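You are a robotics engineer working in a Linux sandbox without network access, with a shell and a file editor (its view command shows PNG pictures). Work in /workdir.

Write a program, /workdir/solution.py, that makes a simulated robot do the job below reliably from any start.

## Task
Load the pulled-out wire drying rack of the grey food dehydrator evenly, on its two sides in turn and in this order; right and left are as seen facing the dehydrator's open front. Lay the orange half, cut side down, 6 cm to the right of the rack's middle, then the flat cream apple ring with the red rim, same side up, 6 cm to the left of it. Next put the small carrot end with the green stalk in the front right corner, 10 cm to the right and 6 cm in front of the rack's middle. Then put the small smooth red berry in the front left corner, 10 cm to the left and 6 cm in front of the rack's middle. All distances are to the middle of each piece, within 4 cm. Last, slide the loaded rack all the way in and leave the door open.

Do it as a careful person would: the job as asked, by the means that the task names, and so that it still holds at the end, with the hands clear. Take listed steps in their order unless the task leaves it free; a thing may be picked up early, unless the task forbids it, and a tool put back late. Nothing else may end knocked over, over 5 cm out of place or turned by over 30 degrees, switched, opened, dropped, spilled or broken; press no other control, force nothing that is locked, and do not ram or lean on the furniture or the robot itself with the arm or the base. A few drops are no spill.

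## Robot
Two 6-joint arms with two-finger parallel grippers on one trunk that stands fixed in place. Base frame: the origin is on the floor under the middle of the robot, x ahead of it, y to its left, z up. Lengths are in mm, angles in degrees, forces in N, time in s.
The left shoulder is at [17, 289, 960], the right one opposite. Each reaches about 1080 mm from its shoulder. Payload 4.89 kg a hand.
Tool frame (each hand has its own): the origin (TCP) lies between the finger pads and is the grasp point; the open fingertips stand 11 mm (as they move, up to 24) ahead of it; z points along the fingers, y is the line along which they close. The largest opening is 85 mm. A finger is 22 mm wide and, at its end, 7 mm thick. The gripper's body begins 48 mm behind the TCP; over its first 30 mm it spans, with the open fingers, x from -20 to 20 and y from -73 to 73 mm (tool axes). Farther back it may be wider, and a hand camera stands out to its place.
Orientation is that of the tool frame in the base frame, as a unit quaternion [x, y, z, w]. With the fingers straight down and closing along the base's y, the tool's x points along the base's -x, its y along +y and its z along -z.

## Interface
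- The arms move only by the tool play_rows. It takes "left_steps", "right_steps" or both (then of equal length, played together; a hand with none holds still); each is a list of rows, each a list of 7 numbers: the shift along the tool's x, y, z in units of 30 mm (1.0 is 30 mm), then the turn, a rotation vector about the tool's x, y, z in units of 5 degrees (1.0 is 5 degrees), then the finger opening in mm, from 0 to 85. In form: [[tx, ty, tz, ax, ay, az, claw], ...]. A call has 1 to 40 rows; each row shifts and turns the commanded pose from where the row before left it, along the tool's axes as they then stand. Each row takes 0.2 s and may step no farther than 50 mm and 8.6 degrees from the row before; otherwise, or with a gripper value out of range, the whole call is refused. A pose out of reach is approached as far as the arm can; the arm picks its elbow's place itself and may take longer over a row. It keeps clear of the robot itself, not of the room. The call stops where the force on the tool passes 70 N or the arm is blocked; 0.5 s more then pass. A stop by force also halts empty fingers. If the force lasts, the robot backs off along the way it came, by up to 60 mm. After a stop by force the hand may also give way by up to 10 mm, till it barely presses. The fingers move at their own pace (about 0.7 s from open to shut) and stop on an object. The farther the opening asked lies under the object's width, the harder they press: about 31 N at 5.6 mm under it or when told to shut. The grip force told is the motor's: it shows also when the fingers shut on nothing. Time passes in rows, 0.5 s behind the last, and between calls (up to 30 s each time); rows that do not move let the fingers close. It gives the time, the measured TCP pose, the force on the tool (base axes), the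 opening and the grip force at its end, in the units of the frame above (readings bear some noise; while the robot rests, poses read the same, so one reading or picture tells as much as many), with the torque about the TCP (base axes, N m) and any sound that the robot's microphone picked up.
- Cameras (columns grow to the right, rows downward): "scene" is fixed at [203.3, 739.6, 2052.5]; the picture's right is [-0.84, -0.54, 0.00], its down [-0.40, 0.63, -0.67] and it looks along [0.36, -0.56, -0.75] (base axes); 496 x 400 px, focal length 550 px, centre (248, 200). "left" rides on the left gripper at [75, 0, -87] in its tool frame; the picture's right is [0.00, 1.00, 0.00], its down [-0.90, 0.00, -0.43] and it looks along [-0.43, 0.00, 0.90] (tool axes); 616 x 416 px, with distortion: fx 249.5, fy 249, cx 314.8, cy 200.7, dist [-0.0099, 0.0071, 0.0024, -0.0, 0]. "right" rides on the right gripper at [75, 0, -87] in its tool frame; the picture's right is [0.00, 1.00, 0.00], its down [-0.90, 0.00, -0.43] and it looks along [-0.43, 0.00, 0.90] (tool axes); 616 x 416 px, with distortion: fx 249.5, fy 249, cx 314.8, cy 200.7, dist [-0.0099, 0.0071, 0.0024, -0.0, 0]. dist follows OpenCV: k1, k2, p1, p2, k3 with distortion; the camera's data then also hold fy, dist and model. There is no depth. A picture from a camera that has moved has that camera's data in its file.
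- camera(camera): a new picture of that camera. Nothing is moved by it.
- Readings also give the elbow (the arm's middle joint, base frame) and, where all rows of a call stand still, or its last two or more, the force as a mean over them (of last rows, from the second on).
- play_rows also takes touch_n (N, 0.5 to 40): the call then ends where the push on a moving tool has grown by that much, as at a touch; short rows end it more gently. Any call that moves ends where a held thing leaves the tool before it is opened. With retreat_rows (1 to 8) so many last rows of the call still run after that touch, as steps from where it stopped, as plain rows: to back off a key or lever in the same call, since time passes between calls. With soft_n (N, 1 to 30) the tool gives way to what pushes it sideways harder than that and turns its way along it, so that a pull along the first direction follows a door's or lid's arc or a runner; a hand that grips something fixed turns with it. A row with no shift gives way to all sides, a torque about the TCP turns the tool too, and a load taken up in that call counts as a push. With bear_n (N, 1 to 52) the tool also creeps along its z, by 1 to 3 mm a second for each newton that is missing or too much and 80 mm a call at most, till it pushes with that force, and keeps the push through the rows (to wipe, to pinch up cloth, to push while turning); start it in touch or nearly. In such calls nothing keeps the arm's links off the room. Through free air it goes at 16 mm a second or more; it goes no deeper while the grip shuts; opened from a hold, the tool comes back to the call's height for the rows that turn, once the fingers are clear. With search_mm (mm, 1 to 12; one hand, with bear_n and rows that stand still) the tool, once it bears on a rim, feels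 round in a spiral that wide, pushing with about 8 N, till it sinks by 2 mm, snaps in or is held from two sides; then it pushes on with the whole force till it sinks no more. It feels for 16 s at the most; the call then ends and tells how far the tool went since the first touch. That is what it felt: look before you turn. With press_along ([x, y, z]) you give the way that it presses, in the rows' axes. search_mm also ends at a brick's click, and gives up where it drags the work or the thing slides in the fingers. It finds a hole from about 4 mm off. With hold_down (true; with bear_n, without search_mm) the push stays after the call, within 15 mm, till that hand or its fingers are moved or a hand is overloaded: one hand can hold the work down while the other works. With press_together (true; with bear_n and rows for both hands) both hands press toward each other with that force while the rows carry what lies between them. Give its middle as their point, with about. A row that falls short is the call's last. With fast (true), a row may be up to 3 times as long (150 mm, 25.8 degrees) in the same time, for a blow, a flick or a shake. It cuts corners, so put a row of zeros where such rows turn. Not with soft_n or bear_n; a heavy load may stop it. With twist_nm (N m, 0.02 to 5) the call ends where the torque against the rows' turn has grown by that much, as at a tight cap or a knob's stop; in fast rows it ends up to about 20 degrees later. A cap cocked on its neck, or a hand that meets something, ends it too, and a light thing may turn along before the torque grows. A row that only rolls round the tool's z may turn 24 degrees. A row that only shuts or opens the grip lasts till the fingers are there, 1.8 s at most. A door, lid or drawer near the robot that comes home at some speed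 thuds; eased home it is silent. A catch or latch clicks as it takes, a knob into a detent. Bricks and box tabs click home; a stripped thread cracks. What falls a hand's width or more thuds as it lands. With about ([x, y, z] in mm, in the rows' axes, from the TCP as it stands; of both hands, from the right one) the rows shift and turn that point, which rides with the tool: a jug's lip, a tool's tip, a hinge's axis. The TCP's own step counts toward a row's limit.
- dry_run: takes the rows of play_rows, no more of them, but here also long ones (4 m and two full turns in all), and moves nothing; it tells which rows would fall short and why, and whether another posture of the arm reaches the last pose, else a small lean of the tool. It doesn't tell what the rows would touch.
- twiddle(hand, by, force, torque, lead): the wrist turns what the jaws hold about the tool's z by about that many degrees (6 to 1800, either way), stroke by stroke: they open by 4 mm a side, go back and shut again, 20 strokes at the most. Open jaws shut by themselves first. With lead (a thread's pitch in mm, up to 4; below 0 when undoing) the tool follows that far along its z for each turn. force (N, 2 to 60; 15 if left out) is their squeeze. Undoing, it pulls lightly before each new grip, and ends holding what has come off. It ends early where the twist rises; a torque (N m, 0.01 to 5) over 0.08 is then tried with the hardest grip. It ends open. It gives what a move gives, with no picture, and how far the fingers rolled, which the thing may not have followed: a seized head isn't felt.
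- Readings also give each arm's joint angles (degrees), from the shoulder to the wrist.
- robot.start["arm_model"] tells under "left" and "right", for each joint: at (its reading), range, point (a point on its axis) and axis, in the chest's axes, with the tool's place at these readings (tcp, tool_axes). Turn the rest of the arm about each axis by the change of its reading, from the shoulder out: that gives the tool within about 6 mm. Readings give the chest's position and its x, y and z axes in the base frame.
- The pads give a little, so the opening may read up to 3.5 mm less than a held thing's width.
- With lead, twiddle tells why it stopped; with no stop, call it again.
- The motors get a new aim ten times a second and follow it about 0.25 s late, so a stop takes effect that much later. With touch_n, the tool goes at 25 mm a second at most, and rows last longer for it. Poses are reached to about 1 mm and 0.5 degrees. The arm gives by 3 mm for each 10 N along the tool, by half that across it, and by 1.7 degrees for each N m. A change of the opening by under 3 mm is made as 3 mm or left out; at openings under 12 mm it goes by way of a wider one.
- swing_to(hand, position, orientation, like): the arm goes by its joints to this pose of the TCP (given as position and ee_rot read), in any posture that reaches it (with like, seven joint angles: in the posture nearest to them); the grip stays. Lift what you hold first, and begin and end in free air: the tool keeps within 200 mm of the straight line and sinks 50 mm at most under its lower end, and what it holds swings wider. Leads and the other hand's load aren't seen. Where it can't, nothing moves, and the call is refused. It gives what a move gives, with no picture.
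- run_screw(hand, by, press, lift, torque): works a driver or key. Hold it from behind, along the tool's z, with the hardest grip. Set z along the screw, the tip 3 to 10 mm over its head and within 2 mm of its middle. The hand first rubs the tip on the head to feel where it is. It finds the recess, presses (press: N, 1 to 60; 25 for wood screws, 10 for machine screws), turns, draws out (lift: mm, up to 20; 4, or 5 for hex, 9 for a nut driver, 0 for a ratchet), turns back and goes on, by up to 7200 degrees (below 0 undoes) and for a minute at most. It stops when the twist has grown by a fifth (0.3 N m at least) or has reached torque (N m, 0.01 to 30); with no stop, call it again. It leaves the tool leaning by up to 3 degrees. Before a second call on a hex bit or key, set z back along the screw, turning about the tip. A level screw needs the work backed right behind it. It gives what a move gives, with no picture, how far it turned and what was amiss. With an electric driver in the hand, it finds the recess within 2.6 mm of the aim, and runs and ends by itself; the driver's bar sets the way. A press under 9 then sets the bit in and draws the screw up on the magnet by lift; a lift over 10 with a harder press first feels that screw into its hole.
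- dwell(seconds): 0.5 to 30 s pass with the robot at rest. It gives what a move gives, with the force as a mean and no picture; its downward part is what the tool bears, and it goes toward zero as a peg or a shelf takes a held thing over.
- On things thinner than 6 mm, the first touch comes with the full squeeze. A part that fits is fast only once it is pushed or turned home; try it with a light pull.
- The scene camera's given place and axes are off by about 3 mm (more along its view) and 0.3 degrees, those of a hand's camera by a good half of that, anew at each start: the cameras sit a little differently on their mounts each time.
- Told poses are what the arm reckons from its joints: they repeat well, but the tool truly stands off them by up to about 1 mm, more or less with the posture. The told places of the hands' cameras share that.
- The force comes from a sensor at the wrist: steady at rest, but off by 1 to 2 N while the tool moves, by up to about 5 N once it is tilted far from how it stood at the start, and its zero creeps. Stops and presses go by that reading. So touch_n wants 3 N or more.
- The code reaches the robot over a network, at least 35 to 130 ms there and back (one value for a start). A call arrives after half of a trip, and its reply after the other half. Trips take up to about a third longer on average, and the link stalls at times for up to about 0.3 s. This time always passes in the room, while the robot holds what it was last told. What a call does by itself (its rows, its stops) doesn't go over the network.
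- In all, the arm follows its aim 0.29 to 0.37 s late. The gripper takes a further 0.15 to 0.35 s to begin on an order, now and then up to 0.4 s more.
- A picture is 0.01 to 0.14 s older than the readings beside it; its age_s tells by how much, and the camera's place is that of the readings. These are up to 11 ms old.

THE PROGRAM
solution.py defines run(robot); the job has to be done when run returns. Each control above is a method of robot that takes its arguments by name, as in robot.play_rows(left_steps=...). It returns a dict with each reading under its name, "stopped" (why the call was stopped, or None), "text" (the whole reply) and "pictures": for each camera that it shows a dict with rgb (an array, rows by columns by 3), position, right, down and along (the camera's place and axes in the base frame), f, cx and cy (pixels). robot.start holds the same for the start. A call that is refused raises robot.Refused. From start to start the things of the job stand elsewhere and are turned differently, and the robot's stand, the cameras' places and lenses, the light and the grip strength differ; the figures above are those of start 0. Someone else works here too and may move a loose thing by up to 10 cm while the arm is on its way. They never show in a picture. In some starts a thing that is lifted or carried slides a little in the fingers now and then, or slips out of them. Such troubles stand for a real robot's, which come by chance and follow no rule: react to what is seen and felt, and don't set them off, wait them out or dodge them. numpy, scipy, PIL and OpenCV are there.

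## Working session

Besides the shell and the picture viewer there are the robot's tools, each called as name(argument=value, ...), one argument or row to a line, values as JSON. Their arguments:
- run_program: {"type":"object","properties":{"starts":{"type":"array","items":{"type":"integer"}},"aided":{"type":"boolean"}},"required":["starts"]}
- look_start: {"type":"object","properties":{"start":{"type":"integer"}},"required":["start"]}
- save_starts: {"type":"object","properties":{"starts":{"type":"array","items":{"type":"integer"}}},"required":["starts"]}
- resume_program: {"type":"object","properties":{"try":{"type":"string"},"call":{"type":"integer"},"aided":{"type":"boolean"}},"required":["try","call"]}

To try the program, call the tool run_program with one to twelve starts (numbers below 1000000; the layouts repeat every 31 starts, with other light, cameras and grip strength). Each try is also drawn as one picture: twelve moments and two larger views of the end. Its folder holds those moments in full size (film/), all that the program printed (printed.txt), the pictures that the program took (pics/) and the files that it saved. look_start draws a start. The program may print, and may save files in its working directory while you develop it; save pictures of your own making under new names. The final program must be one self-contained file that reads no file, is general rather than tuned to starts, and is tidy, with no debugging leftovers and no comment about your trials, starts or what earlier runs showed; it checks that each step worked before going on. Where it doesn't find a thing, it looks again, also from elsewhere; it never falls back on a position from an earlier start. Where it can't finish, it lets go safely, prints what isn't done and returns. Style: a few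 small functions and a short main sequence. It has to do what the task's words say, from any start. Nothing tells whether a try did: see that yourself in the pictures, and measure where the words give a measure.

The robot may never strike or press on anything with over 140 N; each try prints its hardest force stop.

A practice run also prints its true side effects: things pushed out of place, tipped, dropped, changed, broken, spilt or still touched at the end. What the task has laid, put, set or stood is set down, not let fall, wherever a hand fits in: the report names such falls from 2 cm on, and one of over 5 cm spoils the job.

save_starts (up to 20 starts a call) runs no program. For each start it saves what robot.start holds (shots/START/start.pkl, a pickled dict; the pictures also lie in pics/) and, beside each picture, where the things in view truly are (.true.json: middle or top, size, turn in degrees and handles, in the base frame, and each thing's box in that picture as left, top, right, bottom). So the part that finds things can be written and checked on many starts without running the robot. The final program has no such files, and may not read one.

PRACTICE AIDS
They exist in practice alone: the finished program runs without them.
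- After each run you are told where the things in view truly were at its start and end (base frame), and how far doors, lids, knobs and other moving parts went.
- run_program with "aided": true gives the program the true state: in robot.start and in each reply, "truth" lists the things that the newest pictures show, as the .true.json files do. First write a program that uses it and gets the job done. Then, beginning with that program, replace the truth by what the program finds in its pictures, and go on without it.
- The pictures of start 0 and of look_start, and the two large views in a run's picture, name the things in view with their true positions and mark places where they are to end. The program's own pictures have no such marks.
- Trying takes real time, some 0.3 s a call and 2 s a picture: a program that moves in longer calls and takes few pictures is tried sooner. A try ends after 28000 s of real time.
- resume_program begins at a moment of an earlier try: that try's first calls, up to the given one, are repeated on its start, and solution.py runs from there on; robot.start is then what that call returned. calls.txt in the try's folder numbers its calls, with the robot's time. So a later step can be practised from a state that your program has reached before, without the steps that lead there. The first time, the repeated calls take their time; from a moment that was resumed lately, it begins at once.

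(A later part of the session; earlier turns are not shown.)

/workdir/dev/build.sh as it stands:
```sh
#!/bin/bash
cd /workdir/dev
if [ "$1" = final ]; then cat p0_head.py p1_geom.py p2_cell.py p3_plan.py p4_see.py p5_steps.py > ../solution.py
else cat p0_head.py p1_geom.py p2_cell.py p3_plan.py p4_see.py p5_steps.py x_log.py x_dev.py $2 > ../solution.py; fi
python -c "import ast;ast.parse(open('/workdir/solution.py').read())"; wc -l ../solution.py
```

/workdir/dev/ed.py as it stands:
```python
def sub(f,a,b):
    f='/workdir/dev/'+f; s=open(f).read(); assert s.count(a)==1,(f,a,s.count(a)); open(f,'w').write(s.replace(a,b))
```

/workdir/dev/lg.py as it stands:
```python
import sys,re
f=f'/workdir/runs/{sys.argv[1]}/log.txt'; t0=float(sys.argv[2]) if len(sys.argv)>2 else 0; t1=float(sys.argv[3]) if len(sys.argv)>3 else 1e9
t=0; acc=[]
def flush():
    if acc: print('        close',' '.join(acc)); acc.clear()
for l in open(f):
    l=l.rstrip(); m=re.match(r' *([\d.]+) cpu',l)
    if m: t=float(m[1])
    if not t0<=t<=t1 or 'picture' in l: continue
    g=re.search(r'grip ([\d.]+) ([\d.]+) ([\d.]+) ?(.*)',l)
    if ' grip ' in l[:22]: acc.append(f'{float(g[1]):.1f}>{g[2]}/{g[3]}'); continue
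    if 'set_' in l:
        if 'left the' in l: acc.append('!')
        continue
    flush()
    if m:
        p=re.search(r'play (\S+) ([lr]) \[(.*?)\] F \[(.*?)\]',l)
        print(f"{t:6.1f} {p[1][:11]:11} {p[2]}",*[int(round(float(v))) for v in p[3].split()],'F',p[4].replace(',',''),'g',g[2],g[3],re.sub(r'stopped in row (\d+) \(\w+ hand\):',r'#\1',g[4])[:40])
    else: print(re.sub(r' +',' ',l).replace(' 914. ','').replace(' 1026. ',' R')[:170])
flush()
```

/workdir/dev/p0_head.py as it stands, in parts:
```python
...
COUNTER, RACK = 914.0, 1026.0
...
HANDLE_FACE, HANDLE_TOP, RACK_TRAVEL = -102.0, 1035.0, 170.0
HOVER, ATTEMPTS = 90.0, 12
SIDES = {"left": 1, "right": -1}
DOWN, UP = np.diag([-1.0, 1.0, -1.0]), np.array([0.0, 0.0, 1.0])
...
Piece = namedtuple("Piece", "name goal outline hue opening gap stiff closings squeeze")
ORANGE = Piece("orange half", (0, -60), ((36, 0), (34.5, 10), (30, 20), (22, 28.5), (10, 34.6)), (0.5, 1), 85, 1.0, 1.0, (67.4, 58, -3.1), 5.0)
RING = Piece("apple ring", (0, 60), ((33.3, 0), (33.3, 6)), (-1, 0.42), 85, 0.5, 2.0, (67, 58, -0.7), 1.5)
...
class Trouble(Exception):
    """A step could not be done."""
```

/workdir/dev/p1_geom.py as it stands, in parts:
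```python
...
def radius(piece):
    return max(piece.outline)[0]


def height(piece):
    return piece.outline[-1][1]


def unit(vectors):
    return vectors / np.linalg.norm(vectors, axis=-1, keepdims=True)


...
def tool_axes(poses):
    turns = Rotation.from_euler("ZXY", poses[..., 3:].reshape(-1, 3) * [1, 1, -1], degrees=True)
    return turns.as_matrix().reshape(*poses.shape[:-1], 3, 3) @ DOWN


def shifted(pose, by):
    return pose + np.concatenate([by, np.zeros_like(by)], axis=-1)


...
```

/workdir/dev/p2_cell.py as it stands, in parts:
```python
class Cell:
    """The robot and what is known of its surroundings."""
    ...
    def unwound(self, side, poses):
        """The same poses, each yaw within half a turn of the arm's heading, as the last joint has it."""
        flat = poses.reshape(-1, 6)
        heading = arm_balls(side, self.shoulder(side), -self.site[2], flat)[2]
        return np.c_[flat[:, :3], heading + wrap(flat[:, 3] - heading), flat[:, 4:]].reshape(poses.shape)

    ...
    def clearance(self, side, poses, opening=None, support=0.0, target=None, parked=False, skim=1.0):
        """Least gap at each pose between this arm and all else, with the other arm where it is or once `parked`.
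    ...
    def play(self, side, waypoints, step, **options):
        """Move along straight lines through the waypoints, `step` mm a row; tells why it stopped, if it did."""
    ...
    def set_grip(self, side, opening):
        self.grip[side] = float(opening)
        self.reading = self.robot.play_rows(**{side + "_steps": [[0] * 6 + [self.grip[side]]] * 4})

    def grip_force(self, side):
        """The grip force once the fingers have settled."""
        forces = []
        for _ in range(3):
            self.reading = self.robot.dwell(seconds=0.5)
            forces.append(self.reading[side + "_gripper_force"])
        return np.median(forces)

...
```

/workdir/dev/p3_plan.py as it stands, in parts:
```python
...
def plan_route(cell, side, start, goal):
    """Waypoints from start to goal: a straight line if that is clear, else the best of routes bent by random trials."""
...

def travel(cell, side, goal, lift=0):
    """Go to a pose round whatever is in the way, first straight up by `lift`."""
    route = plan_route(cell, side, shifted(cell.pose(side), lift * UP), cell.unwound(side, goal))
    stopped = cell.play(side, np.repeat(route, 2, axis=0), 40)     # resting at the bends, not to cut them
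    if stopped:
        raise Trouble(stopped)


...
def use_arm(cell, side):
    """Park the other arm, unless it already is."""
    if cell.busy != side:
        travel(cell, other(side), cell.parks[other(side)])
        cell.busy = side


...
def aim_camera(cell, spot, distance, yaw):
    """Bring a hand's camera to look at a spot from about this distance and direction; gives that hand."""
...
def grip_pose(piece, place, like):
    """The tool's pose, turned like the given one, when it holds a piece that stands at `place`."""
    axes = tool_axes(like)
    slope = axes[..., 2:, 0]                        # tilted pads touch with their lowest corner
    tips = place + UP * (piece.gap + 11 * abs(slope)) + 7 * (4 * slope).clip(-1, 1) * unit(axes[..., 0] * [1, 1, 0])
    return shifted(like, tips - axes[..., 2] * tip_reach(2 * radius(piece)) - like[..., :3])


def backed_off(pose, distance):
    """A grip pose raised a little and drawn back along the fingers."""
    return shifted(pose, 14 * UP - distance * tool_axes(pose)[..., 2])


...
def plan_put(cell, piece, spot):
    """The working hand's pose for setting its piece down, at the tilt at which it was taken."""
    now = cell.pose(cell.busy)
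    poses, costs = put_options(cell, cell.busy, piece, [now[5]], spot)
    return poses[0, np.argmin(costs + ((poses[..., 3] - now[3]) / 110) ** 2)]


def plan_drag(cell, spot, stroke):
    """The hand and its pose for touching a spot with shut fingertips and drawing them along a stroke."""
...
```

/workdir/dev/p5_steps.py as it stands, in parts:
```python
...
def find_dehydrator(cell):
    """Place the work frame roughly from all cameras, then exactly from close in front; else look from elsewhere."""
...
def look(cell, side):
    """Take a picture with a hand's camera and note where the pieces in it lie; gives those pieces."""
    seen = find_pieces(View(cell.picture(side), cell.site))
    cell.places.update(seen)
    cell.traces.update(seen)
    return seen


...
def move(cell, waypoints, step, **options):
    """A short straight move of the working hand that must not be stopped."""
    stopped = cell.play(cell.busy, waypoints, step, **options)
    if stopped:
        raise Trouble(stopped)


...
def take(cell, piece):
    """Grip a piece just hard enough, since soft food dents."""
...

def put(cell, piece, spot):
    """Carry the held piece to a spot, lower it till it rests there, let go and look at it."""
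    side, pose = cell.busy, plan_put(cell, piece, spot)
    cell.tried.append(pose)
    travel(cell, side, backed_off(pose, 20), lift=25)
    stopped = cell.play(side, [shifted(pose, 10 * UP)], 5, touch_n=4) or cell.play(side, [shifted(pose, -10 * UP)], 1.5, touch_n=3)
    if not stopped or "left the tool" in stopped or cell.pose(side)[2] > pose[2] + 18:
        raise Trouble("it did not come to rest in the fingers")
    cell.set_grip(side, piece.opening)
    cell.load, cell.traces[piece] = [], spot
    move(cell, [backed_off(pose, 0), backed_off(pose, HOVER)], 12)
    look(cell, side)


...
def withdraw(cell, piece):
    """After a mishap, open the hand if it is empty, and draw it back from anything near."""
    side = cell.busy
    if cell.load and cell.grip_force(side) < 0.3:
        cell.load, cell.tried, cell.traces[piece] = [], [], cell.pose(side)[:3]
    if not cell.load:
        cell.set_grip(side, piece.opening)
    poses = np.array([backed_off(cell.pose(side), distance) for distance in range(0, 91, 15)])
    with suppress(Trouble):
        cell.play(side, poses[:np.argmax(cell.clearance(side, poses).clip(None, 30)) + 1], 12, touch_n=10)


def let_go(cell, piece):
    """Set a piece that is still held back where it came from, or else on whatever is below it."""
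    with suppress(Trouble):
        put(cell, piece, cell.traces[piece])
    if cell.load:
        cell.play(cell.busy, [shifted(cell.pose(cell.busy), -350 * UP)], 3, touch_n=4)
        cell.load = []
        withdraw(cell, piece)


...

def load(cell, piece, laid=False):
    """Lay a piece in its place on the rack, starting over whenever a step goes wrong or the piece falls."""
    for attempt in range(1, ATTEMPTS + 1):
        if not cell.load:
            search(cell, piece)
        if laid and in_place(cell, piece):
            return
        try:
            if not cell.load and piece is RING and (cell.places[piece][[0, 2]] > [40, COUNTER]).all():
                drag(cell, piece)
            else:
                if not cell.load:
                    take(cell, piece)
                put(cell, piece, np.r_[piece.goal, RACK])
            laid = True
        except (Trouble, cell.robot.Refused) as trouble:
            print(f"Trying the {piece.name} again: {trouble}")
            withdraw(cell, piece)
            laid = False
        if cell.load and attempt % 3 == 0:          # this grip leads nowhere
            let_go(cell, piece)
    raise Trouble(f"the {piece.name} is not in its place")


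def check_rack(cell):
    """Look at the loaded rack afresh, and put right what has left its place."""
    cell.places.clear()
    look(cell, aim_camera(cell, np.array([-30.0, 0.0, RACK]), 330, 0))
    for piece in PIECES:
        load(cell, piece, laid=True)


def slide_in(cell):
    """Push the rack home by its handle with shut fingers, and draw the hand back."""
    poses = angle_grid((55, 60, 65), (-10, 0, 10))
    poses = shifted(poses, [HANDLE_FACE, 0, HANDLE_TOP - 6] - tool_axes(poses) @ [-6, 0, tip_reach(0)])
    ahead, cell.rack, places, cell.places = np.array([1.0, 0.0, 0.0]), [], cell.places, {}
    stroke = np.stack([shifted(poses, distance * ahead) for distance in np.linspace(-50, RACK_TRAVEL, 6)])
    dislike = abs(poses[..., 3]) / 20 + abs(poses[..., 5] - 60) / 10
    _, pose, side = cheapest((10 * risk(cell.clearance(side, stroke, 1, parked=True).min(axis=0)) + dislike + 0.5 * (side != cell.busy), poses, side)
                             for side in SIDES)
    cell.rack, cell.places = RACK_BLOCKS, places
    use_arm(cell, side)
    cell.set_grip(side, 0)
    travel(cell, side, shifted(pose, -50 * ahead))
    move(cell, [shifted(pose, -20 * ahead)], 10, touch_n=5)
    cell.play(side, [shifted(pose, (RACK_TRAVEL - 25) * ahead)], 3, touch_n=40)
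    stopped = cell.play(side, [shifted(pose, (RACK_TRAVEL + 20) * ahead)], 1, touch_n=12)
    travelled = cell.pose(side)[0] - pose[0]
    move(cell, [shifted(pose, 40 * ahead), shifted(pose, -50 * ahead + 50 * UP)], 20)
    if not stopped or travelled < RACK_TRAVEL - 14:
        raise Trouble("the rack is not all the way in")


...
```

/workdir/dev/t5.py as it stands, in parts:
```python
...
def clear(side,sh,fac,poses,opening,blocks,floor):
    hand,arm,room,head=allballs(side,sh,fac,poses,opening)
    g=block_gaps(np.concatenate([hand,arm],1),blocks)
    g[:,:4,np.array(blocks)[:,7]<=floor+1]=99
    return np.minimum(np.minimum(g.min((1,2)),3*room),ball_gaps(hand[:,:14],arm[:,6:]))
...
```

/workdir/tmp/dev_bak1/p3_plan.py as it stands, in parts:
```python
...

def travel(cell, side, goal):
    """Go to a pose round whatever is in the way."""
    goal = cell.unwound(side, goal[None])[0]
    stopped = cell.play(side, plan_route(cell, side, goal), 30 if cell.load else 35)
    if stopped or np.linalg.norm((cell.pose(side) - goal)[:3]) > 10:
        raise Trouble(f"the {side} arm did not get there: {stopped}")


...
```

View /workdir/tmp/fit.png

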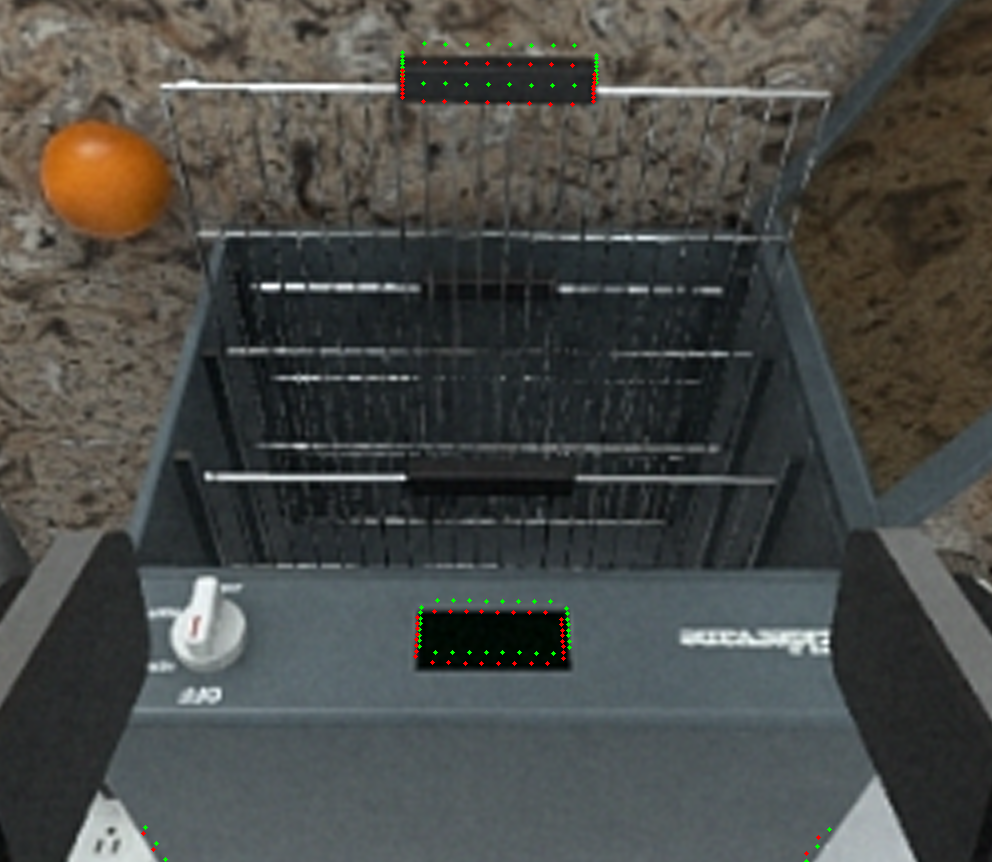

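```bash
cd /workdir/dev; python - <<'E'
from ed import sub
sub('p5_steps.py','travelled < RACK_TRAVEL - 14','travelled < RACK_TRAVEL - 24')
sub('p3_plan.py','''    axes = tool_axes(like)
    slope''','''    axes = tool_axes(like)
    if place[2] == RACK:                            # deep under the top rack the pads stay a little short of its middle
        place = place - [np.clip(place[0] - 70, 0, 20), 0, 0]
    slope''')
sub('p5_steps.py','''    if not cell.load:
        cell.set_grip(side, piece.opening)
    poses =''','''    if not cell.load and cell.grip[side] > 0:
        cell.set_grip(side, piece.opening)
    poses =''')
E
cat > x_exp.py <<'E'

def run(robot):
    import io,contextlib
    cell=Cell(robot); buf=io.StringIO(); quiet=lambda: contextlib.redirect_stdout(buf)
    with quiet():
        find_dehydrator(cell)
        look(cell, aim_camera(cell, np.array([-30.0, 0.0, RACK]), 330, 0))
        place=cell.places.pop(ORANGE); stroke=np.array([90-place[0]+4,0,0.])
        side,pose=plan_drag(cell,place+[-46,0,7],stroke)
        use_arm(cell,side); cell.set_grip(side,0); travel(cell,side,backed_off(pose,HOVER))
        move(cell,[backed_off(pose,0),pose],8,touch_n=6); cell.play(side,[shifted(pose,stroke)],4,touch_n=15)
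        move(cell,[backed_off(cell.pose(side),d) for d in (0,HOVER)],12); cell.set_grip(side,85)
    buf=io.StringIO()
    try:
        with quiet(): check_rack(cell); slide_in(cell)
    finally: open('log.txt','w').write(buf.getvalue())
E
./build.sh dev x_exp.py; grep -n " 28[0-9]\.[0-9] s" ../runs/050_start23/calls.txt
```

```text
896 ../solution.py
171:171 284.4 s play_rows
172:172 284.5 s dry_run
173:173 289.1 s play_rows
174:174 289.2 s camera
```

resume_program(
  try="050_start23",
  call=174,
  aided=true,
)

```text
start 23: the program crashed; ended at 425 s after 79 calls; force stops 0; side effects: none; picture: runs/051_start23/film.png
truly, at the start (base frame, mm): orange half middle [875.0, -350.0, 932.0], turned -90.0 degrees; dehydrator middle rack top [750.0, -90.0, 1026.0], turned -90.0 degrees; apple ring middle [654.0, 286.0, 917.0], turned -97.0 degrees; carrot end middle [726.0, -443.0, 924.0], turned 95.0 degrees; frozen strawberry middle [643.0, 463.0, 927.0], turned -82.0 degrees; dehydrator middle tray middle [768.0, -90.0, 1024.0], slid to 170.0 (shut 0.0, open 170.0); dehydrator door middle [652.0, 133.0, 1041.0], turned to 115.0 degrees (shut 0.0, open 115.0); dehydrator dial middle [792.0, -200.0, 1196.0], turned to 0.0 degrees (shut 0.0, open 180.0)
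truly, at the end (base frame, mm): orange half middle [837.0, -175.0, 1044.0], turned -167.0 degrees; dehydrator middle rack top [750.0, -90.0, 1026.0], turned -90.0 degrees; apple ring middle [735.0, -31.0, 1029.0], turned -46.0 degrees; carrot end middle [689.0, -188.0, 1036.0], turned 121.0 degrees; frozen strawberry middle [686.0, 14.0, 1038.0], turned -98.0 degrees; dehydrator middle tray middle [768.0, -90.0, 1024.0], slid to 169.9 (shut 0.0, open 170.0); dehydrator dial middle [792.0, -200.0, 1196.0], turned to 0.0 degrees (shut 0.0, open 180.0); food dehydrator middle [956.0, -90.0, 1071.0], turned -90.0 degrees; dehydrator top tray middle [938.0, -90.0, 1094.0], slid to 0.0 (shut 0.0, open 170.0); dehydrator door middle [652.0, 133.0, 1041.0], turned to 115.0 degrees (shut 0.0, open 115.0); dehydrator bottom tray middle [938.0, -90.0, 954.0], slid to 0.0 (shut 0.0, open 170.0)
truly, parts that move: dehydrator middle tray slides from 0 (shut) to 170 (open) mm: 170 at the start, 169.9 to 170 on the way, 169.9 at the end; dehydrator door turns from 0 (shut) to 115 (open) degrees: 115 at the start, 115 to 115 on the way, 115 at the end; dehydrator dial turns from 0 (shut) to 180 (open) degrees: 0 at the start, 0 to 0 on the way, 0 at the end; egg cooker lid turns from 0 (shut) to 100 (open) degrees: -0 at the start, -0 to -0 on the way, -0 at the end; egg cooker button slides from 0 (shut) to 3 (open) mm: -0 at the start, -0 to -0 on the way, -0 at the end; dehydrator top tray slides from 0 (shut) to 170 (open) mm: 0 at the start, 0 to 0 on the way, 0 at the end; dehydrator bottom tray slides from 0 (shut) to 170 (open) mm: 0 at the start, 0 to 0 on the way, 0 at the end; pot cabinet drawer slides from 0 (shut) to 384 (open) mm: 0 at the start, 0 to 0 on the way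, 0 at the end
Traceback (most recent call last):
  File "solution.py", line 895, in run
    with quiet(): check_rack(cell); slide_in(cell)
                  ~~~~~~~~~~^^^^^^
  File "solution.py", line 802, in check_rack
    load(cell, piece, laid=True)
    ~~~~^^^^^^^^^^^^^^^^^^^^^^^^
  File "solution.py", line 794, in load
    raise Trouble(f"the {piece.name} is not in its place")
<run_path>.Trouble: the orange half is not in its place
```

```bash
cd /workdir/dev; python lg.py 051_start23 0 9999 | cut -c1-140 | head -70
```

```text
 324.7 aim_came/tr r -107 0 1239 0 0 10 F -0.2 0.2 0.4 g 85.1 0.1 
 seen carrot end[ -60.9 -97.3 R] berry[ -65.1 103.3 R] orange half[ 80.3 -80.9 R] apple ring[ -14.9 59.6 R]
 330.2 reach_fo/tr r 3 -70 1124 -10 0 45 F -1.5 1.4 1.2 g 85.1 0.1 
 seen orange half[ 83.3 -81.7 R]
 333.6 reach_fo/mo r 42 -76 1085 -10 0 45 F -1.1 1.5 1.8 g 85.1 0.1 
 seen orange half[ 84.8 -82. R]
 336.1 reach_fo/mo r 66 -82 1060 -10 0 45 F -1.4 1.7 1.3 g 85.1 0.0 
 337.8 reach_fo/mo r 66 -81 1046 -10 0 45 F -1.6 1.5 1.6 g 85.1 0.0 
 339.9 take/reach_ r 66 -81 1042 -10 0 45 F -1.6 2.0 2.8 g 85.1 0.6 #8 TOUCH
 340.8 reach_fo/mo r 66 -82 1046 -10 0 45 F -1.2 1.7 0.9 g 85.1 0.0 
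        close 67.4>67.6/0.5 64.3>64.2/0.3 61.2>60.8/5.6
 360.3 put/travel  r 66 -81 1064 -10 0 45 F -2.0 2.0 -0.2 g 60.4 4.8 #1 the held thing left the tool; the com
Trying the orange half again: stopped in row 1 (right hand): the held thing left the tool; the commanded pose is now the measured one
        close 61.2>61.9/0.1
 366.9 load/withdr r 65 -81 1073 -10 -1 45 F -2.5 1.6 0.8 g 85.1 0.0 #3 TOUCH
 370.4 aim_came/tr r -180 -1 1369 0 0 10 F 0.0 0.2 0.6 g 85.1 0.2 
 seen berry[ -66.4 104.4 R] carrot end[ -61.4 -96.8 R] orange half[ 82.1 -84.5 R] apple ring[ -15.4 59.9 R]
 384.0 reach_fo/tr r -11 -54 1103 160 0 -60 F -1.6 1.8 1.7 g 84.7 0.1 
 seen orange half[ 86.3 -86.8 R] carrot end[ -57.4 -99.2 R]
Trying the orange half again: there is no room round it
 386.9 load/withdr r -10 -54 1116 160 0 -60 F -1.5 1.7 0.7 g 85.1 0.1 
Trying the orange half again: no hand can get at it
 390.8 load/withdr r -10 -54 1131 160 0 -60 F -1.5 2.0 1.3 g 85.1 0.1 
Trying the orange half again: no hand can get at it
 394.6 load/withdr r -11 -54 1144 160 0 -60 F -1.4 1.6 1.2 g 85.1 0.1 
Trying the orange half again: no hand can get at it
 398.4 load/withdr r -10 -54 1158 160 0 -60 F -1.5 1.8 1.1 g 85.1 0.2 
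Trying the orange half again: no hand can get at it
 402.1 load/withdr r -10 -54 1172 160 0 -60 F -1.3 1.8 1.3 g 85.1 0.0 
Trying the orange half again: no hand can get at it
 405.9 load/withdr r -10 -54 1186 160 0 -60 F -1.5 2.0 1.4 g 85.1 0.1 
Trying the orange half again: no hand can get at it
 409.6 load/withdr r -10 -54 1200 160 0 -60 F -1.6 1.8 0.9 g 85.1 0.0 
Trying the orange half again: no hand can get at it
 413.4 load/withdr r -10 -54 1214 160 0 -60 F -1.2 1.5 0.8 g 85.1 0.0 
Trying the orange half again: no hand can get at it
 417.2 load/withdr r -10 -54 1228 160 0 -60 F -1.3 1.7 1.7 g 85.1 0.1 
Trying the orange half again: no hand can get at it
 420.9 load/withdr r -10 -54 1242 160 0 -60 F -1.7 2.0 1.6 g 85.1 0.2 
Trying the orange half again: no hand can get at it
 424.6 load/withdr r -10 -54 1255 160 0 -60 F -1.9 2.0 1.4 g 85.1 0.0 
```

```bash
cd /workdir/dev; python - <<'E'
from ed import sub
sub('p0_head.py','HOVER, ATTEMPTS = 90.0, 12','HOVER, DEEPEST_GRIP, ATTEMPTS = 90.0, 65.0, 12')
sub('p3_plan.py','np.clip(place[0] - 70, 0, 20)','np.clip(place[0] - DEEPEST_GRIP, 0, 20)')
sub('p3_plan.py','''def travel(cell, side, goal, lift=0):
    """Go to a pose round whatever is in the way, first straight up by `lift`."""
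    route = plan_route(cell, side, shifted(cell.pose(side), lift * UP), cell.unwound(side, goal))
''','''def travel(cell, side, goal):
    """Go to a pose round whatever is in the way; a held piece is first lifted clear."""
    start = [backed_off(cell.pose(side), distance) for distance in (0, 15)] if cell.load else [cell.pose(side)]
    route = [*start[:-1], *plan_route(cell, side, start[-1], cell.unwound(side, goal))]
''')
s=open('p5_steps.py').read()
a=s.index('def put('); b=s.index('def let_go(')
s=s[:a]+'''def release(cell, piece):
    """Take the fingers off a piece, draw the hand back and look at it."""
    side = cell.busy
    if cell.load:
        cell.set_grip(side, piece.opening)
    cell.load, cell.traces[piece] = [], cell.pose(side)[:3]
    move(cell, [backed_off(cell.pose(side), distance) for distance in (0, HOVER)], 12)
    cell.set_grip(side, piece.opening)
    look(cell, side)


def put(cell, piece, spot):
    """Carry the held piece to a spot, lower it till it rests there and release it."""
    side, pose = cell.busy, plan_put(cell, piece, spot)
    cell.tried.append(pose)
    travel(cell, side, backed_off(pose, 20))
    stopped = cell.play(side, [shifted(pose, 10 * UP)], 5, touch_n=4) or cell.play(side, [shifted(pose, -10 * UP)], 1.5, touch_n=3)
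    if not stopped or "left the tool" in stopped or cell.pose(side)[2] > pose[2] + 18:
        raise Trouble("it did not come to rest in the fingers")
    release(cell, piece)


def press_on(cell, piece, stroke):
    """Press shut fingertips lightly on a flat piece, on the side toward which it is to be drawn."""
    side, pose = plan_drag(cell, cell.places.pop(piece) + height(piece) * UP + 0.55 * radius(piece) * unit(stroke), stroke)
    cell.tried.append(pose)
    use_arm(cell, side)
    cell.set_grip(side, 0)
    travel(cell, side, backed_off(pose, HOVER))
    move(cell, [backed_off(pose, 0)], 10, touch_n=5)
    if not cell.play(side, [shifted(pose, -8 * UP)], 1, touch_n=3):
        raise Trouble("the fingers missed it")
    move(cell, [shifted(cell.pose(side), -1.2 * UP)], 2)


def drag(cell, piece):
    """Slide a piece that lies too deep to be lifted toward its place: the ring under the fingertips, others between them."""
    stroke = np.r_[piece.goal, RACK] - cell.places[piece]
    if piece is RING:
        press_on(cell, piece, stroke)
    else:
        take(cell, piece)
        stroke = 45 * unit(stroke)
    cell.play(cell.busy, [shifted(cell.pose(cell.busy), stroke)], 4, touch_n=10)
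    release(cell, piece)


def withdraw(cell, piece):
    """After a mishap, open the hand if its piece is gone, and draw it back from anything near."""
    side = cell.busy
    if cell.load and cell.grip_force(side) < 0.3:
        cell.load, cell.tried, cell.traces[piece] = [], [], cell.pose(side)[:3]
    if not cell.load and cell.grip[side] > 0:
        cell.set_grip(side, piece.opening)
    poses = np.array([cell.pose(side)] + [backed_off(cell.pose(side), distance) for distance in range(0, 91, 15)])
    with suppress(Trouble):
        cell.play(side, poses[:np.argmax(cell.clearance(side, poses).clip(None, 30)) + 1], 12, touch_n=10)


'''+s[b:]
open('p5_steps.py','w').write(s)
sub('p5_steps.py','''def load(cell''','''def too_deep(cell, piece):
    x, _, level = cell.places[piece]
    return level == RACK and x > (40 if piece is RING else DEEPEST_GRIP)


def load(cell''')
sub('p5_steps.py','''if not cell.load and piece is RING and (cell.places[piece][[0, 2]] > [40, COUNTER]).all():''','''if not cell.load and too_deep(cell, piece):''')
E
./build.sh dev x_exp.py; grep -n "def aim_camera" -A12 p3_plan.py | tail -4
```

```text
918 ../solution.py
106-    use_arm(cell, side)
107-    travel(cell, side, pose)
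108-    return side
109-
```

resume_program(
  try="050_start23",
  call=174,
  aided=true,
)

```text
start 23: the program crashed; ended at 424 s after 74 calls; force stops 0; side effects: none; picture: runs/052_start23/film.png
truly, at the start (base frame, mm): orange half middle [875.0, -350.0, 932.0], turned -90.0 degrees; dehydrator middle rack top [750.0, -90.0, 1026.0], turned -90.0 degrees; apple ring middle [654.0, 286.0, 917.0], turned -97.0 degrees; carrot end middle [726.0, -443.0, 924.0], turned 95.0 degrees; frozen strawberry middle [643.0, 463.0, 927.0], turned -82.0 degrees; dehydrator middle tray middle [768.0, -90.0, 1024.0], slid to 170.0 (shut 0.0, open 170.0); dehydrator door middle [652.0, 133.0, 1041.0], turned to 115.0 degrees (shut 0.0, open 115.0); dehydrator dial middle [792.0, -200.0, 1196.0], turned to 0.0 degrees (shut 0.0, open 180.0)
truly, at the end (base frame, mm): orange half middle [834.0, -184.0, 1044.0], turned -174.0 degrees; dehydrator middle rack top [750.0, -90.0, 1026.0], turned -90.0 degrees; apple ring middle [735.0, -31.0, 1029.0], turned -46.0 degrees; carrot end middle [689.0, -188.0, 1036.0], turned 121.0 degrees; frozen strawberry middle [686.0, 14.0, 1038.0], turned -98.0 degrees; dehydrator middle tray middle [768.0, -90.0, 1024.0], slid to 170.0 (shut 0.0, open 170.0); dehydrator dial middle [792.0, -200.0, 1196.0], turned to 0.0 degrees (shut 0.0, open 180.0); dehydrator door middle [652.0, 133.0, 1041.0], turned to 115.0 degrees (shut 0.0, open 115.0)
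truly, parts that move: dehydrator middle tray slides from 0 (shut) to 170 (open) mm: 170 at the start, 170 to 170 on the way, 170 at the end; dehydrator door turns from 0 (shut) to 115 (open) degrees: 115 at the start, 115 to 115 on the way, 115 at the end; dehydrator dial turns from 0 (shut) to 180 (open) degrees: 0 at the start, 0 to 0 on the way, 0 at the end; dehydrator top tray slides from 0 (shut) to 170 (open) mm: 0 at the start, 0 to 0 on the way, 0 at the end; dehydrator bottom tray slides from 0 (shut) to 170 (open) mm: 0 at the start, 0 to 0 on the way, 0 at the end; pot cabinet drawer slides from 0 (shut) to 384 (open) mm: 0 at the start, 0 to 0 on the way, 0 at the end; dehydrator fan turns from 0 (shut) to 360 (open) degrees: -0 at the start, -0 to -0 on the way, 0 at the end
Traceback (most recent call last):
  File "solution.py", line 917, in run
    with quiet(): check_rack(cell); slide_in(cell)
                  ~~~~~~~~~~^^^^^^
  File "solution.py", line 824, in check_rack
    load(cell, piece, laid=True)
    ~~~~^^^^^^^^^^^^^^^^^^^^^^^^
  File "solution.py", line 816, in load
    raise Trouble(f"the {piece.name} is not in its place")
<run_path>.Trouble: the orange half is not in its place
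```

```bash
cd /workdir/dev; python lg.py 052_start23 0 9999 | cut -c1-140 | head -50
```

```text
 324.9 aim_came/tr r -106 -1 1240 0 0 10 F 0.3 0.5 0.0 g 85.1 0.1 
 seen carrot end[ -60.3 -97.8 R] berry[ -65.4 102.9 R] orange half[ 79.5 -84.6 R] apple ring[ -15. 59. 1026.]
 338.1 reach_fo/tr r -15 -55 1103 160 0 -60 F -1.7 1.7 1.5 g 85.1 0.1 
 seen carrot end[ -58.4 -100.7 R] orange half[ 82.7 -87.1 R]
 341.4 reach_fo/mo r 30 -75 1076 160 0 -60 F -1.6 2.0 1.3 g 85.1 0.0 
 seen orange half[ 82.9 -86.4 R]
 343.8 reach_fo/mo r 59 -84 1059 160 0 -60 F -2.1 1.7 1.1 g 85.1 0.2 
 345.5 reach_fo/mo r 59 -84 1044 160 0 -60 F -1.1 1.5 1.7 g 85.1 0.0 
 347.5 take/reach_ r 58 -84 1041 160 0 -60 F -1.0 2.1 2.7 g 85.1 0.2 #7 TOUCH
 348.4 reach_fo/mo r 60 -84 1044 160 0 -60 F -1.7 1.8 1.5 g 85.1 0.0 
        close 67.4>68.0/0.2 64.3>63.8/0.2 61.2>61.2/0.1 ! 58.1>58.1/3.3
Trying the orange half again: the fingers missed it
 375.6 load/withdr r -3 -62 1097 160 0 -60 F -1.6 2.1 0.9 g 85.1 0.0 
 385.7 aim_came/tr r -181 0 1369 0 0 10 F -0.4 0.6 0.0 g 85.1 0.1 
 seen carrot end[ -60.5 -97.4 R] berry[ -66.7 103.7 R] orange half[ 79.9 -93. R] apple ring[ -15.2 59.2 R]
Trying the orange half again: no hand can get at it
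 389.4 load/withdr r -180 0 1369 0 0 10 F -0.4 0.5 0.1 g 85.1 0.0 
Trying the orange half again: no hand can get at it
 392.8 load/withdr r -180 0 1369 0 0 10 F -0.1 0.7 -0.3 g 85.1 0.1 
Trying the orange half again: no hand can get at it
 396.2 load/withdr r -180 0 1369 0 0 10 F -0.2 0.6 0.3 g 85.1 0.1 
Trying the orange half again: no hand can get at it
 399.6 load/withdr r -180 0 1369 0 0 10 F -0.2 0.8 0.3 g 85.1 0.1 
Trying the orange half again: no hand can get at it
 403.0 load/withdr r -180 0 1369 0 0 10 F -0.1 0.7 0.0 g 85.1 0.1 
Trying the orange half again: no hand can get at it
 406.4 load/withdr r -180 0 1369 0 0 10 F -0.1 0.6 0.0 g 85.1 0.0 
Trying the orange half again: no hand can get at it
 409.8 load/withdr r -180 0 1369 0 0 10 F -0.5 0.9 -0.2 g 85.1 0.1 
Trying the orange half again: no hand can get at it
 413.3 load/withdr r -180 0 1369 0 0 10 F -0.5 0.3 0.1 g 85.1 0.1 
Trying the orange half again: no hand can get at it
 416.8 load/withdr r -180 0 1369 0 0 10 F -0.6 0.3 0.0 g 85.1 0.1 
Trying the orange half again: no hand can get at it
 420.2 load/withdr r -180 0 1369 0 0 10 F -0.4 0.6 0.1 g 85.1 0.1 
Trying the orange half again: no hand can get at it
 423.5 load/withdr r -180 0 1369 0 0 10 F -0.2 0.8 0.1 g 85.1 0.0 
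```

```bash
cd /workdir/dev; python - <<'E'
from ed import sub
sub('p3_plan.py','''    if place[2] == RACK:                            # deep under the top rack the pads stay a little short of its middle
        place = place - [np.clip(place[0] - DEEPEST_GRIP, 0, 20), 0, 0]
''','''    beyond = 7 - np.clip(place[0] - DEEPEST_GRIP, 0, 20) * (place[2] == RACK)      # under the top rack the pads stay short
''')
sub('p3_plan.py','+ 7 * (4 * slope)','+ beyond * (4 * slope)')
sub('p0_head.py','(67.4, 58, -3.1)','(67.4, 51, -3.1)')
E
./build.sh dev x_exp.py
```

```text
917 ../solution.py
```

resume_program(
  try="050_start23",
  call=174,
  aided=true,
)

```text
start 23: the program ran to its end; ended at 447 s after 86 calls; force stops 0; side effects: none; picture: runs/053_start23/film.png
truly, at the start (base frame, mm): orange half middle [875.0, -350.0, 932.0], turned -90.0 degrees; dehydrator middle rack top [750.0, -90.0, 1026.0], turned -90.0 degrees; apple ring middle [654.0, 286.0, 917.0], turned -97.0 degrees; carrot end middle [726.0, -443.0, 924.0], turned 95.0 degrees; frozen strawberry middle [643.0, 463.0, 927.0], turned -82.0 degrees; dehydrator middle tray middle [768.0, -90.0, 1024.0], slid to 170.0 (shut 0.0, open 170.0); dehydrator door middle [652.0, 133.0, 1041.0], turned to 115.0 degrees (shut 0.0, open 115.0); dehydrator dial middle [792.0, -200.0, 1196.0], turned to 0.0 degrees (shut 0.0, open 180.0)
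truly, at the end (base frame, mm): orange half middle [920.0, -149.0, 1044.0], turned -139.0 degrees; dehydrator middle rack top [920.0, -90.0, 1026.0], turned -90.0 degrees; apple ring middle [905.0, -31.0, 1029.0], turned -46.0 degrees; carrot end middle [859.0, -188.0, 1036.0], turned 121.0 degrees; frozen strawberry middle [856.0, 14.0, 1038.0], turned -98.0 degrees; dehydrator middle tray middle [938.0, -90.0, 1024.0], slid to 0.0 (shut 0.0, open 170.0); dehydrator door middle [652.0, 133.0, 1041.0], turned to 115.0 degrees (shut 0.0, open 115.0); dehydrator dial middle [792.0, -200.0, 1196.0], turned to 0.0 degrees (shut 0.0, open 180.0); dehydrator top tray middle [938.0, -90.0, 1094.0], slid to 0.0 (shut 0.0, open 170.0); dehydrator bottom tray middle [938.0, -90.0, 954.0], slid to 0.0 (shut 0.0, open 170.0); pot cabinet drawer middle [814.0, -170.0, 785.0], slid to 0.0 (shut 0.0, open 384.0); food dehydrator middle [956.0, -90.0, 1071.0], turned -90.0 degrees
truly, parts that move: dehydrator middle tray slides from 0 (shut) to 170 (open) mm: 170 at the start, -0 to 170 on the way, 0 at the end; dehydrator door turns from 0 (shut) to 115 (open) degrees: 115 at the start, 115 to 115 on the way, 115 at the end; dehydrator dial turns from 0 (shut) to 180 (open) degrees: 0 at the start, 0 to 0 on the way, 0 at the end; dehydrator top tray slides from 0 (shut) to 170 (open) mm: 0 at the start, 0 to 0 on the way, 0 at the end; dehydrator bottom tray slides from 0 (shut) to 170 (open) mm: 0 at the start, 0 to 0 on the way, 0 at the end; pot cabinet drawer slides from 0 (shut) to 384 (open) mm: 0 at the start, 0 to 0 on the way, 0 at the end; dehydrator fan turns from 0 (shut) to 360 (open) degrees: -0 at the start, -0 to -0 on the way, -0 at the end
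```

```bash
cd /workdir/dev; python lg.py 053_start23 0 9999 | cut -c1-140 | grep -v "no hand\|load/withdr" | head -40
```

```text
 325.0 aim_came/tr r -105 0 1239 0 0 10 F -0.1 0.4 -0.1 g 85.1 0.0 
 seen carrot end[ -60.8 -97.5 R] orange half[ 83.4 -71.4 R] berry[ -65.4 103.2 R] apple ring[ -15.3 59.1 R]
 330.5 reach_fo/tr r -2 -57 1123 -10 0 45 F -1.3 1.8 1.5 g 85.1 0.1 
 seen orange half[ 85.6 -71.7 R]
 333.8 reach_fo/mo r 38 -63 1085 -10 0 45 F -1.4 1.4 1.7 g 85.1 0.1 
 seen orange half[ 85.4 -70.8 R]
 336.4 reach_fo/mo r 62 -66 1060 -10 0 45 F -1.5 1.2 1.4 g 85.1 0.1 
 338.1 reach_fo/mo r 62 -66 1046 -10 0 45 F -1.3 1.9 1.3 g 85.1 0.1 
 340.2 take/reach_ r 62 -66 1042 -10 0 45 F -1.1 1.4 2.8 g 85.1 0.4 #8 TOUCH
 341.1 reach_fo/mo r 62 -67 1046 -10 0 45 F -1.3 1.1 0.8 g 85.1 0.1 
        close 67.4>67.3/0.1 64.3>64.2/0.1 61.2>60.4/2.6 ! 58.1>58.1/5.0
 364.9 load/drag   r 17 -61 1048 -10 0 45 F -0.1 1.5 4.3 g 58.1 4.1 
 369.7 release/mov r -46 -50 1124 -10 0 45 F -1.1 1.6 1.0 g 85.1 0.1 
 seen apple ring[ -13.6 58. R] orange half[ 41.1 -65.2 R] carrot end[ -60.7 -97.1 R]
 375.6 reach_fo/tr r -19 -65 1130 0 0 40 F -1.2 2.0 1.2 g 85.1 0.2 
 seen carrot end[ -57. -97.6 R] apple ring[ -14. 59.5 R] orange half[ 41. -65. 1026.]
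 379.0 reach_fo/mo r 16 -65 1087 0 0 40 F -1.2 1.4 1.8 g 85.1 0.1 
 seen orange half[ 43.1 -65.7 R]
 381.6 reach_fo/mo r 39 -66 1060 0 0 40 F -1.0 1.5 1.0 g 85.1 0.0 
 383.3 reach_fo/mo r 40 -66 1046 0 0 40 F -1.1 1.2 1.2 g 85.1 0.0 
 385.7 take/reach_ r 40 -66 1042 0 0 40 F -1.1 1.4 2.2 g 85.1 0.3 #9 TOUCH
 386.5 reach_fo/mo r 40 -66 1046 0 0 40 F -1.3 1.5 1.1 g 85.1 0.1 
        close 67.4>68.4/3.2 64.3>66.5/9.1
 403.8 put/travel  r -16 -62 1075 10 0 40 F -0.6 1.7 0.1 g 66.5 9.0 
 405.4 load/put    r -3 -61 1056 10 0 40 F -1.1 1.5 0.7 g 66.5 9.6 
 407.9 load/put    r -3 -61 1047 10 0 40 F -0.5 2.1 1.5 g 66.5 9.1 #9 TOUCH
 412.4 release/mov r -60 -71 1129 10 0 40 F -0.8 1.7 1.4 g 85.1 0.0 
 seen carrot end[ -58.7 -98.5 R] orange half[ -1.6 -59.3 R] apple ring[ -13.7 59.5 R] berry[ -65.8 98.8 R]
 423.2 slide_in/tr r -176 0 1038 0 0 55 F -1.2 1.9 1.7 g 0.0 22.4 
 425.0 slide_in/mo r -145 0 1038 0 0 55 F -1.3 1.6 1.7 g 0.0 22.0 
 437.6 run/slide_  r 18 0 1039 0 0 55 F -6.8 1.1 1.6 g 0.0 27.5 
 443.6 run/slide_  r 40 0 1039 0 0 55 F -3.0 1.7 1.8 g 0.0 27.6 #27 TOUCH
 446.9 slide_in/mo r -175 1 1088 0 0 55 F -1.1 1.6 1.7 g 0.0 22.1 
```

```bash
cd /workdir/dev; ./build.sh dev; mkdir -p ../tmp/dev_bak5; cp p*.py ../tmp/dev_bak5/
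```

```text
901 ../solution.py
```

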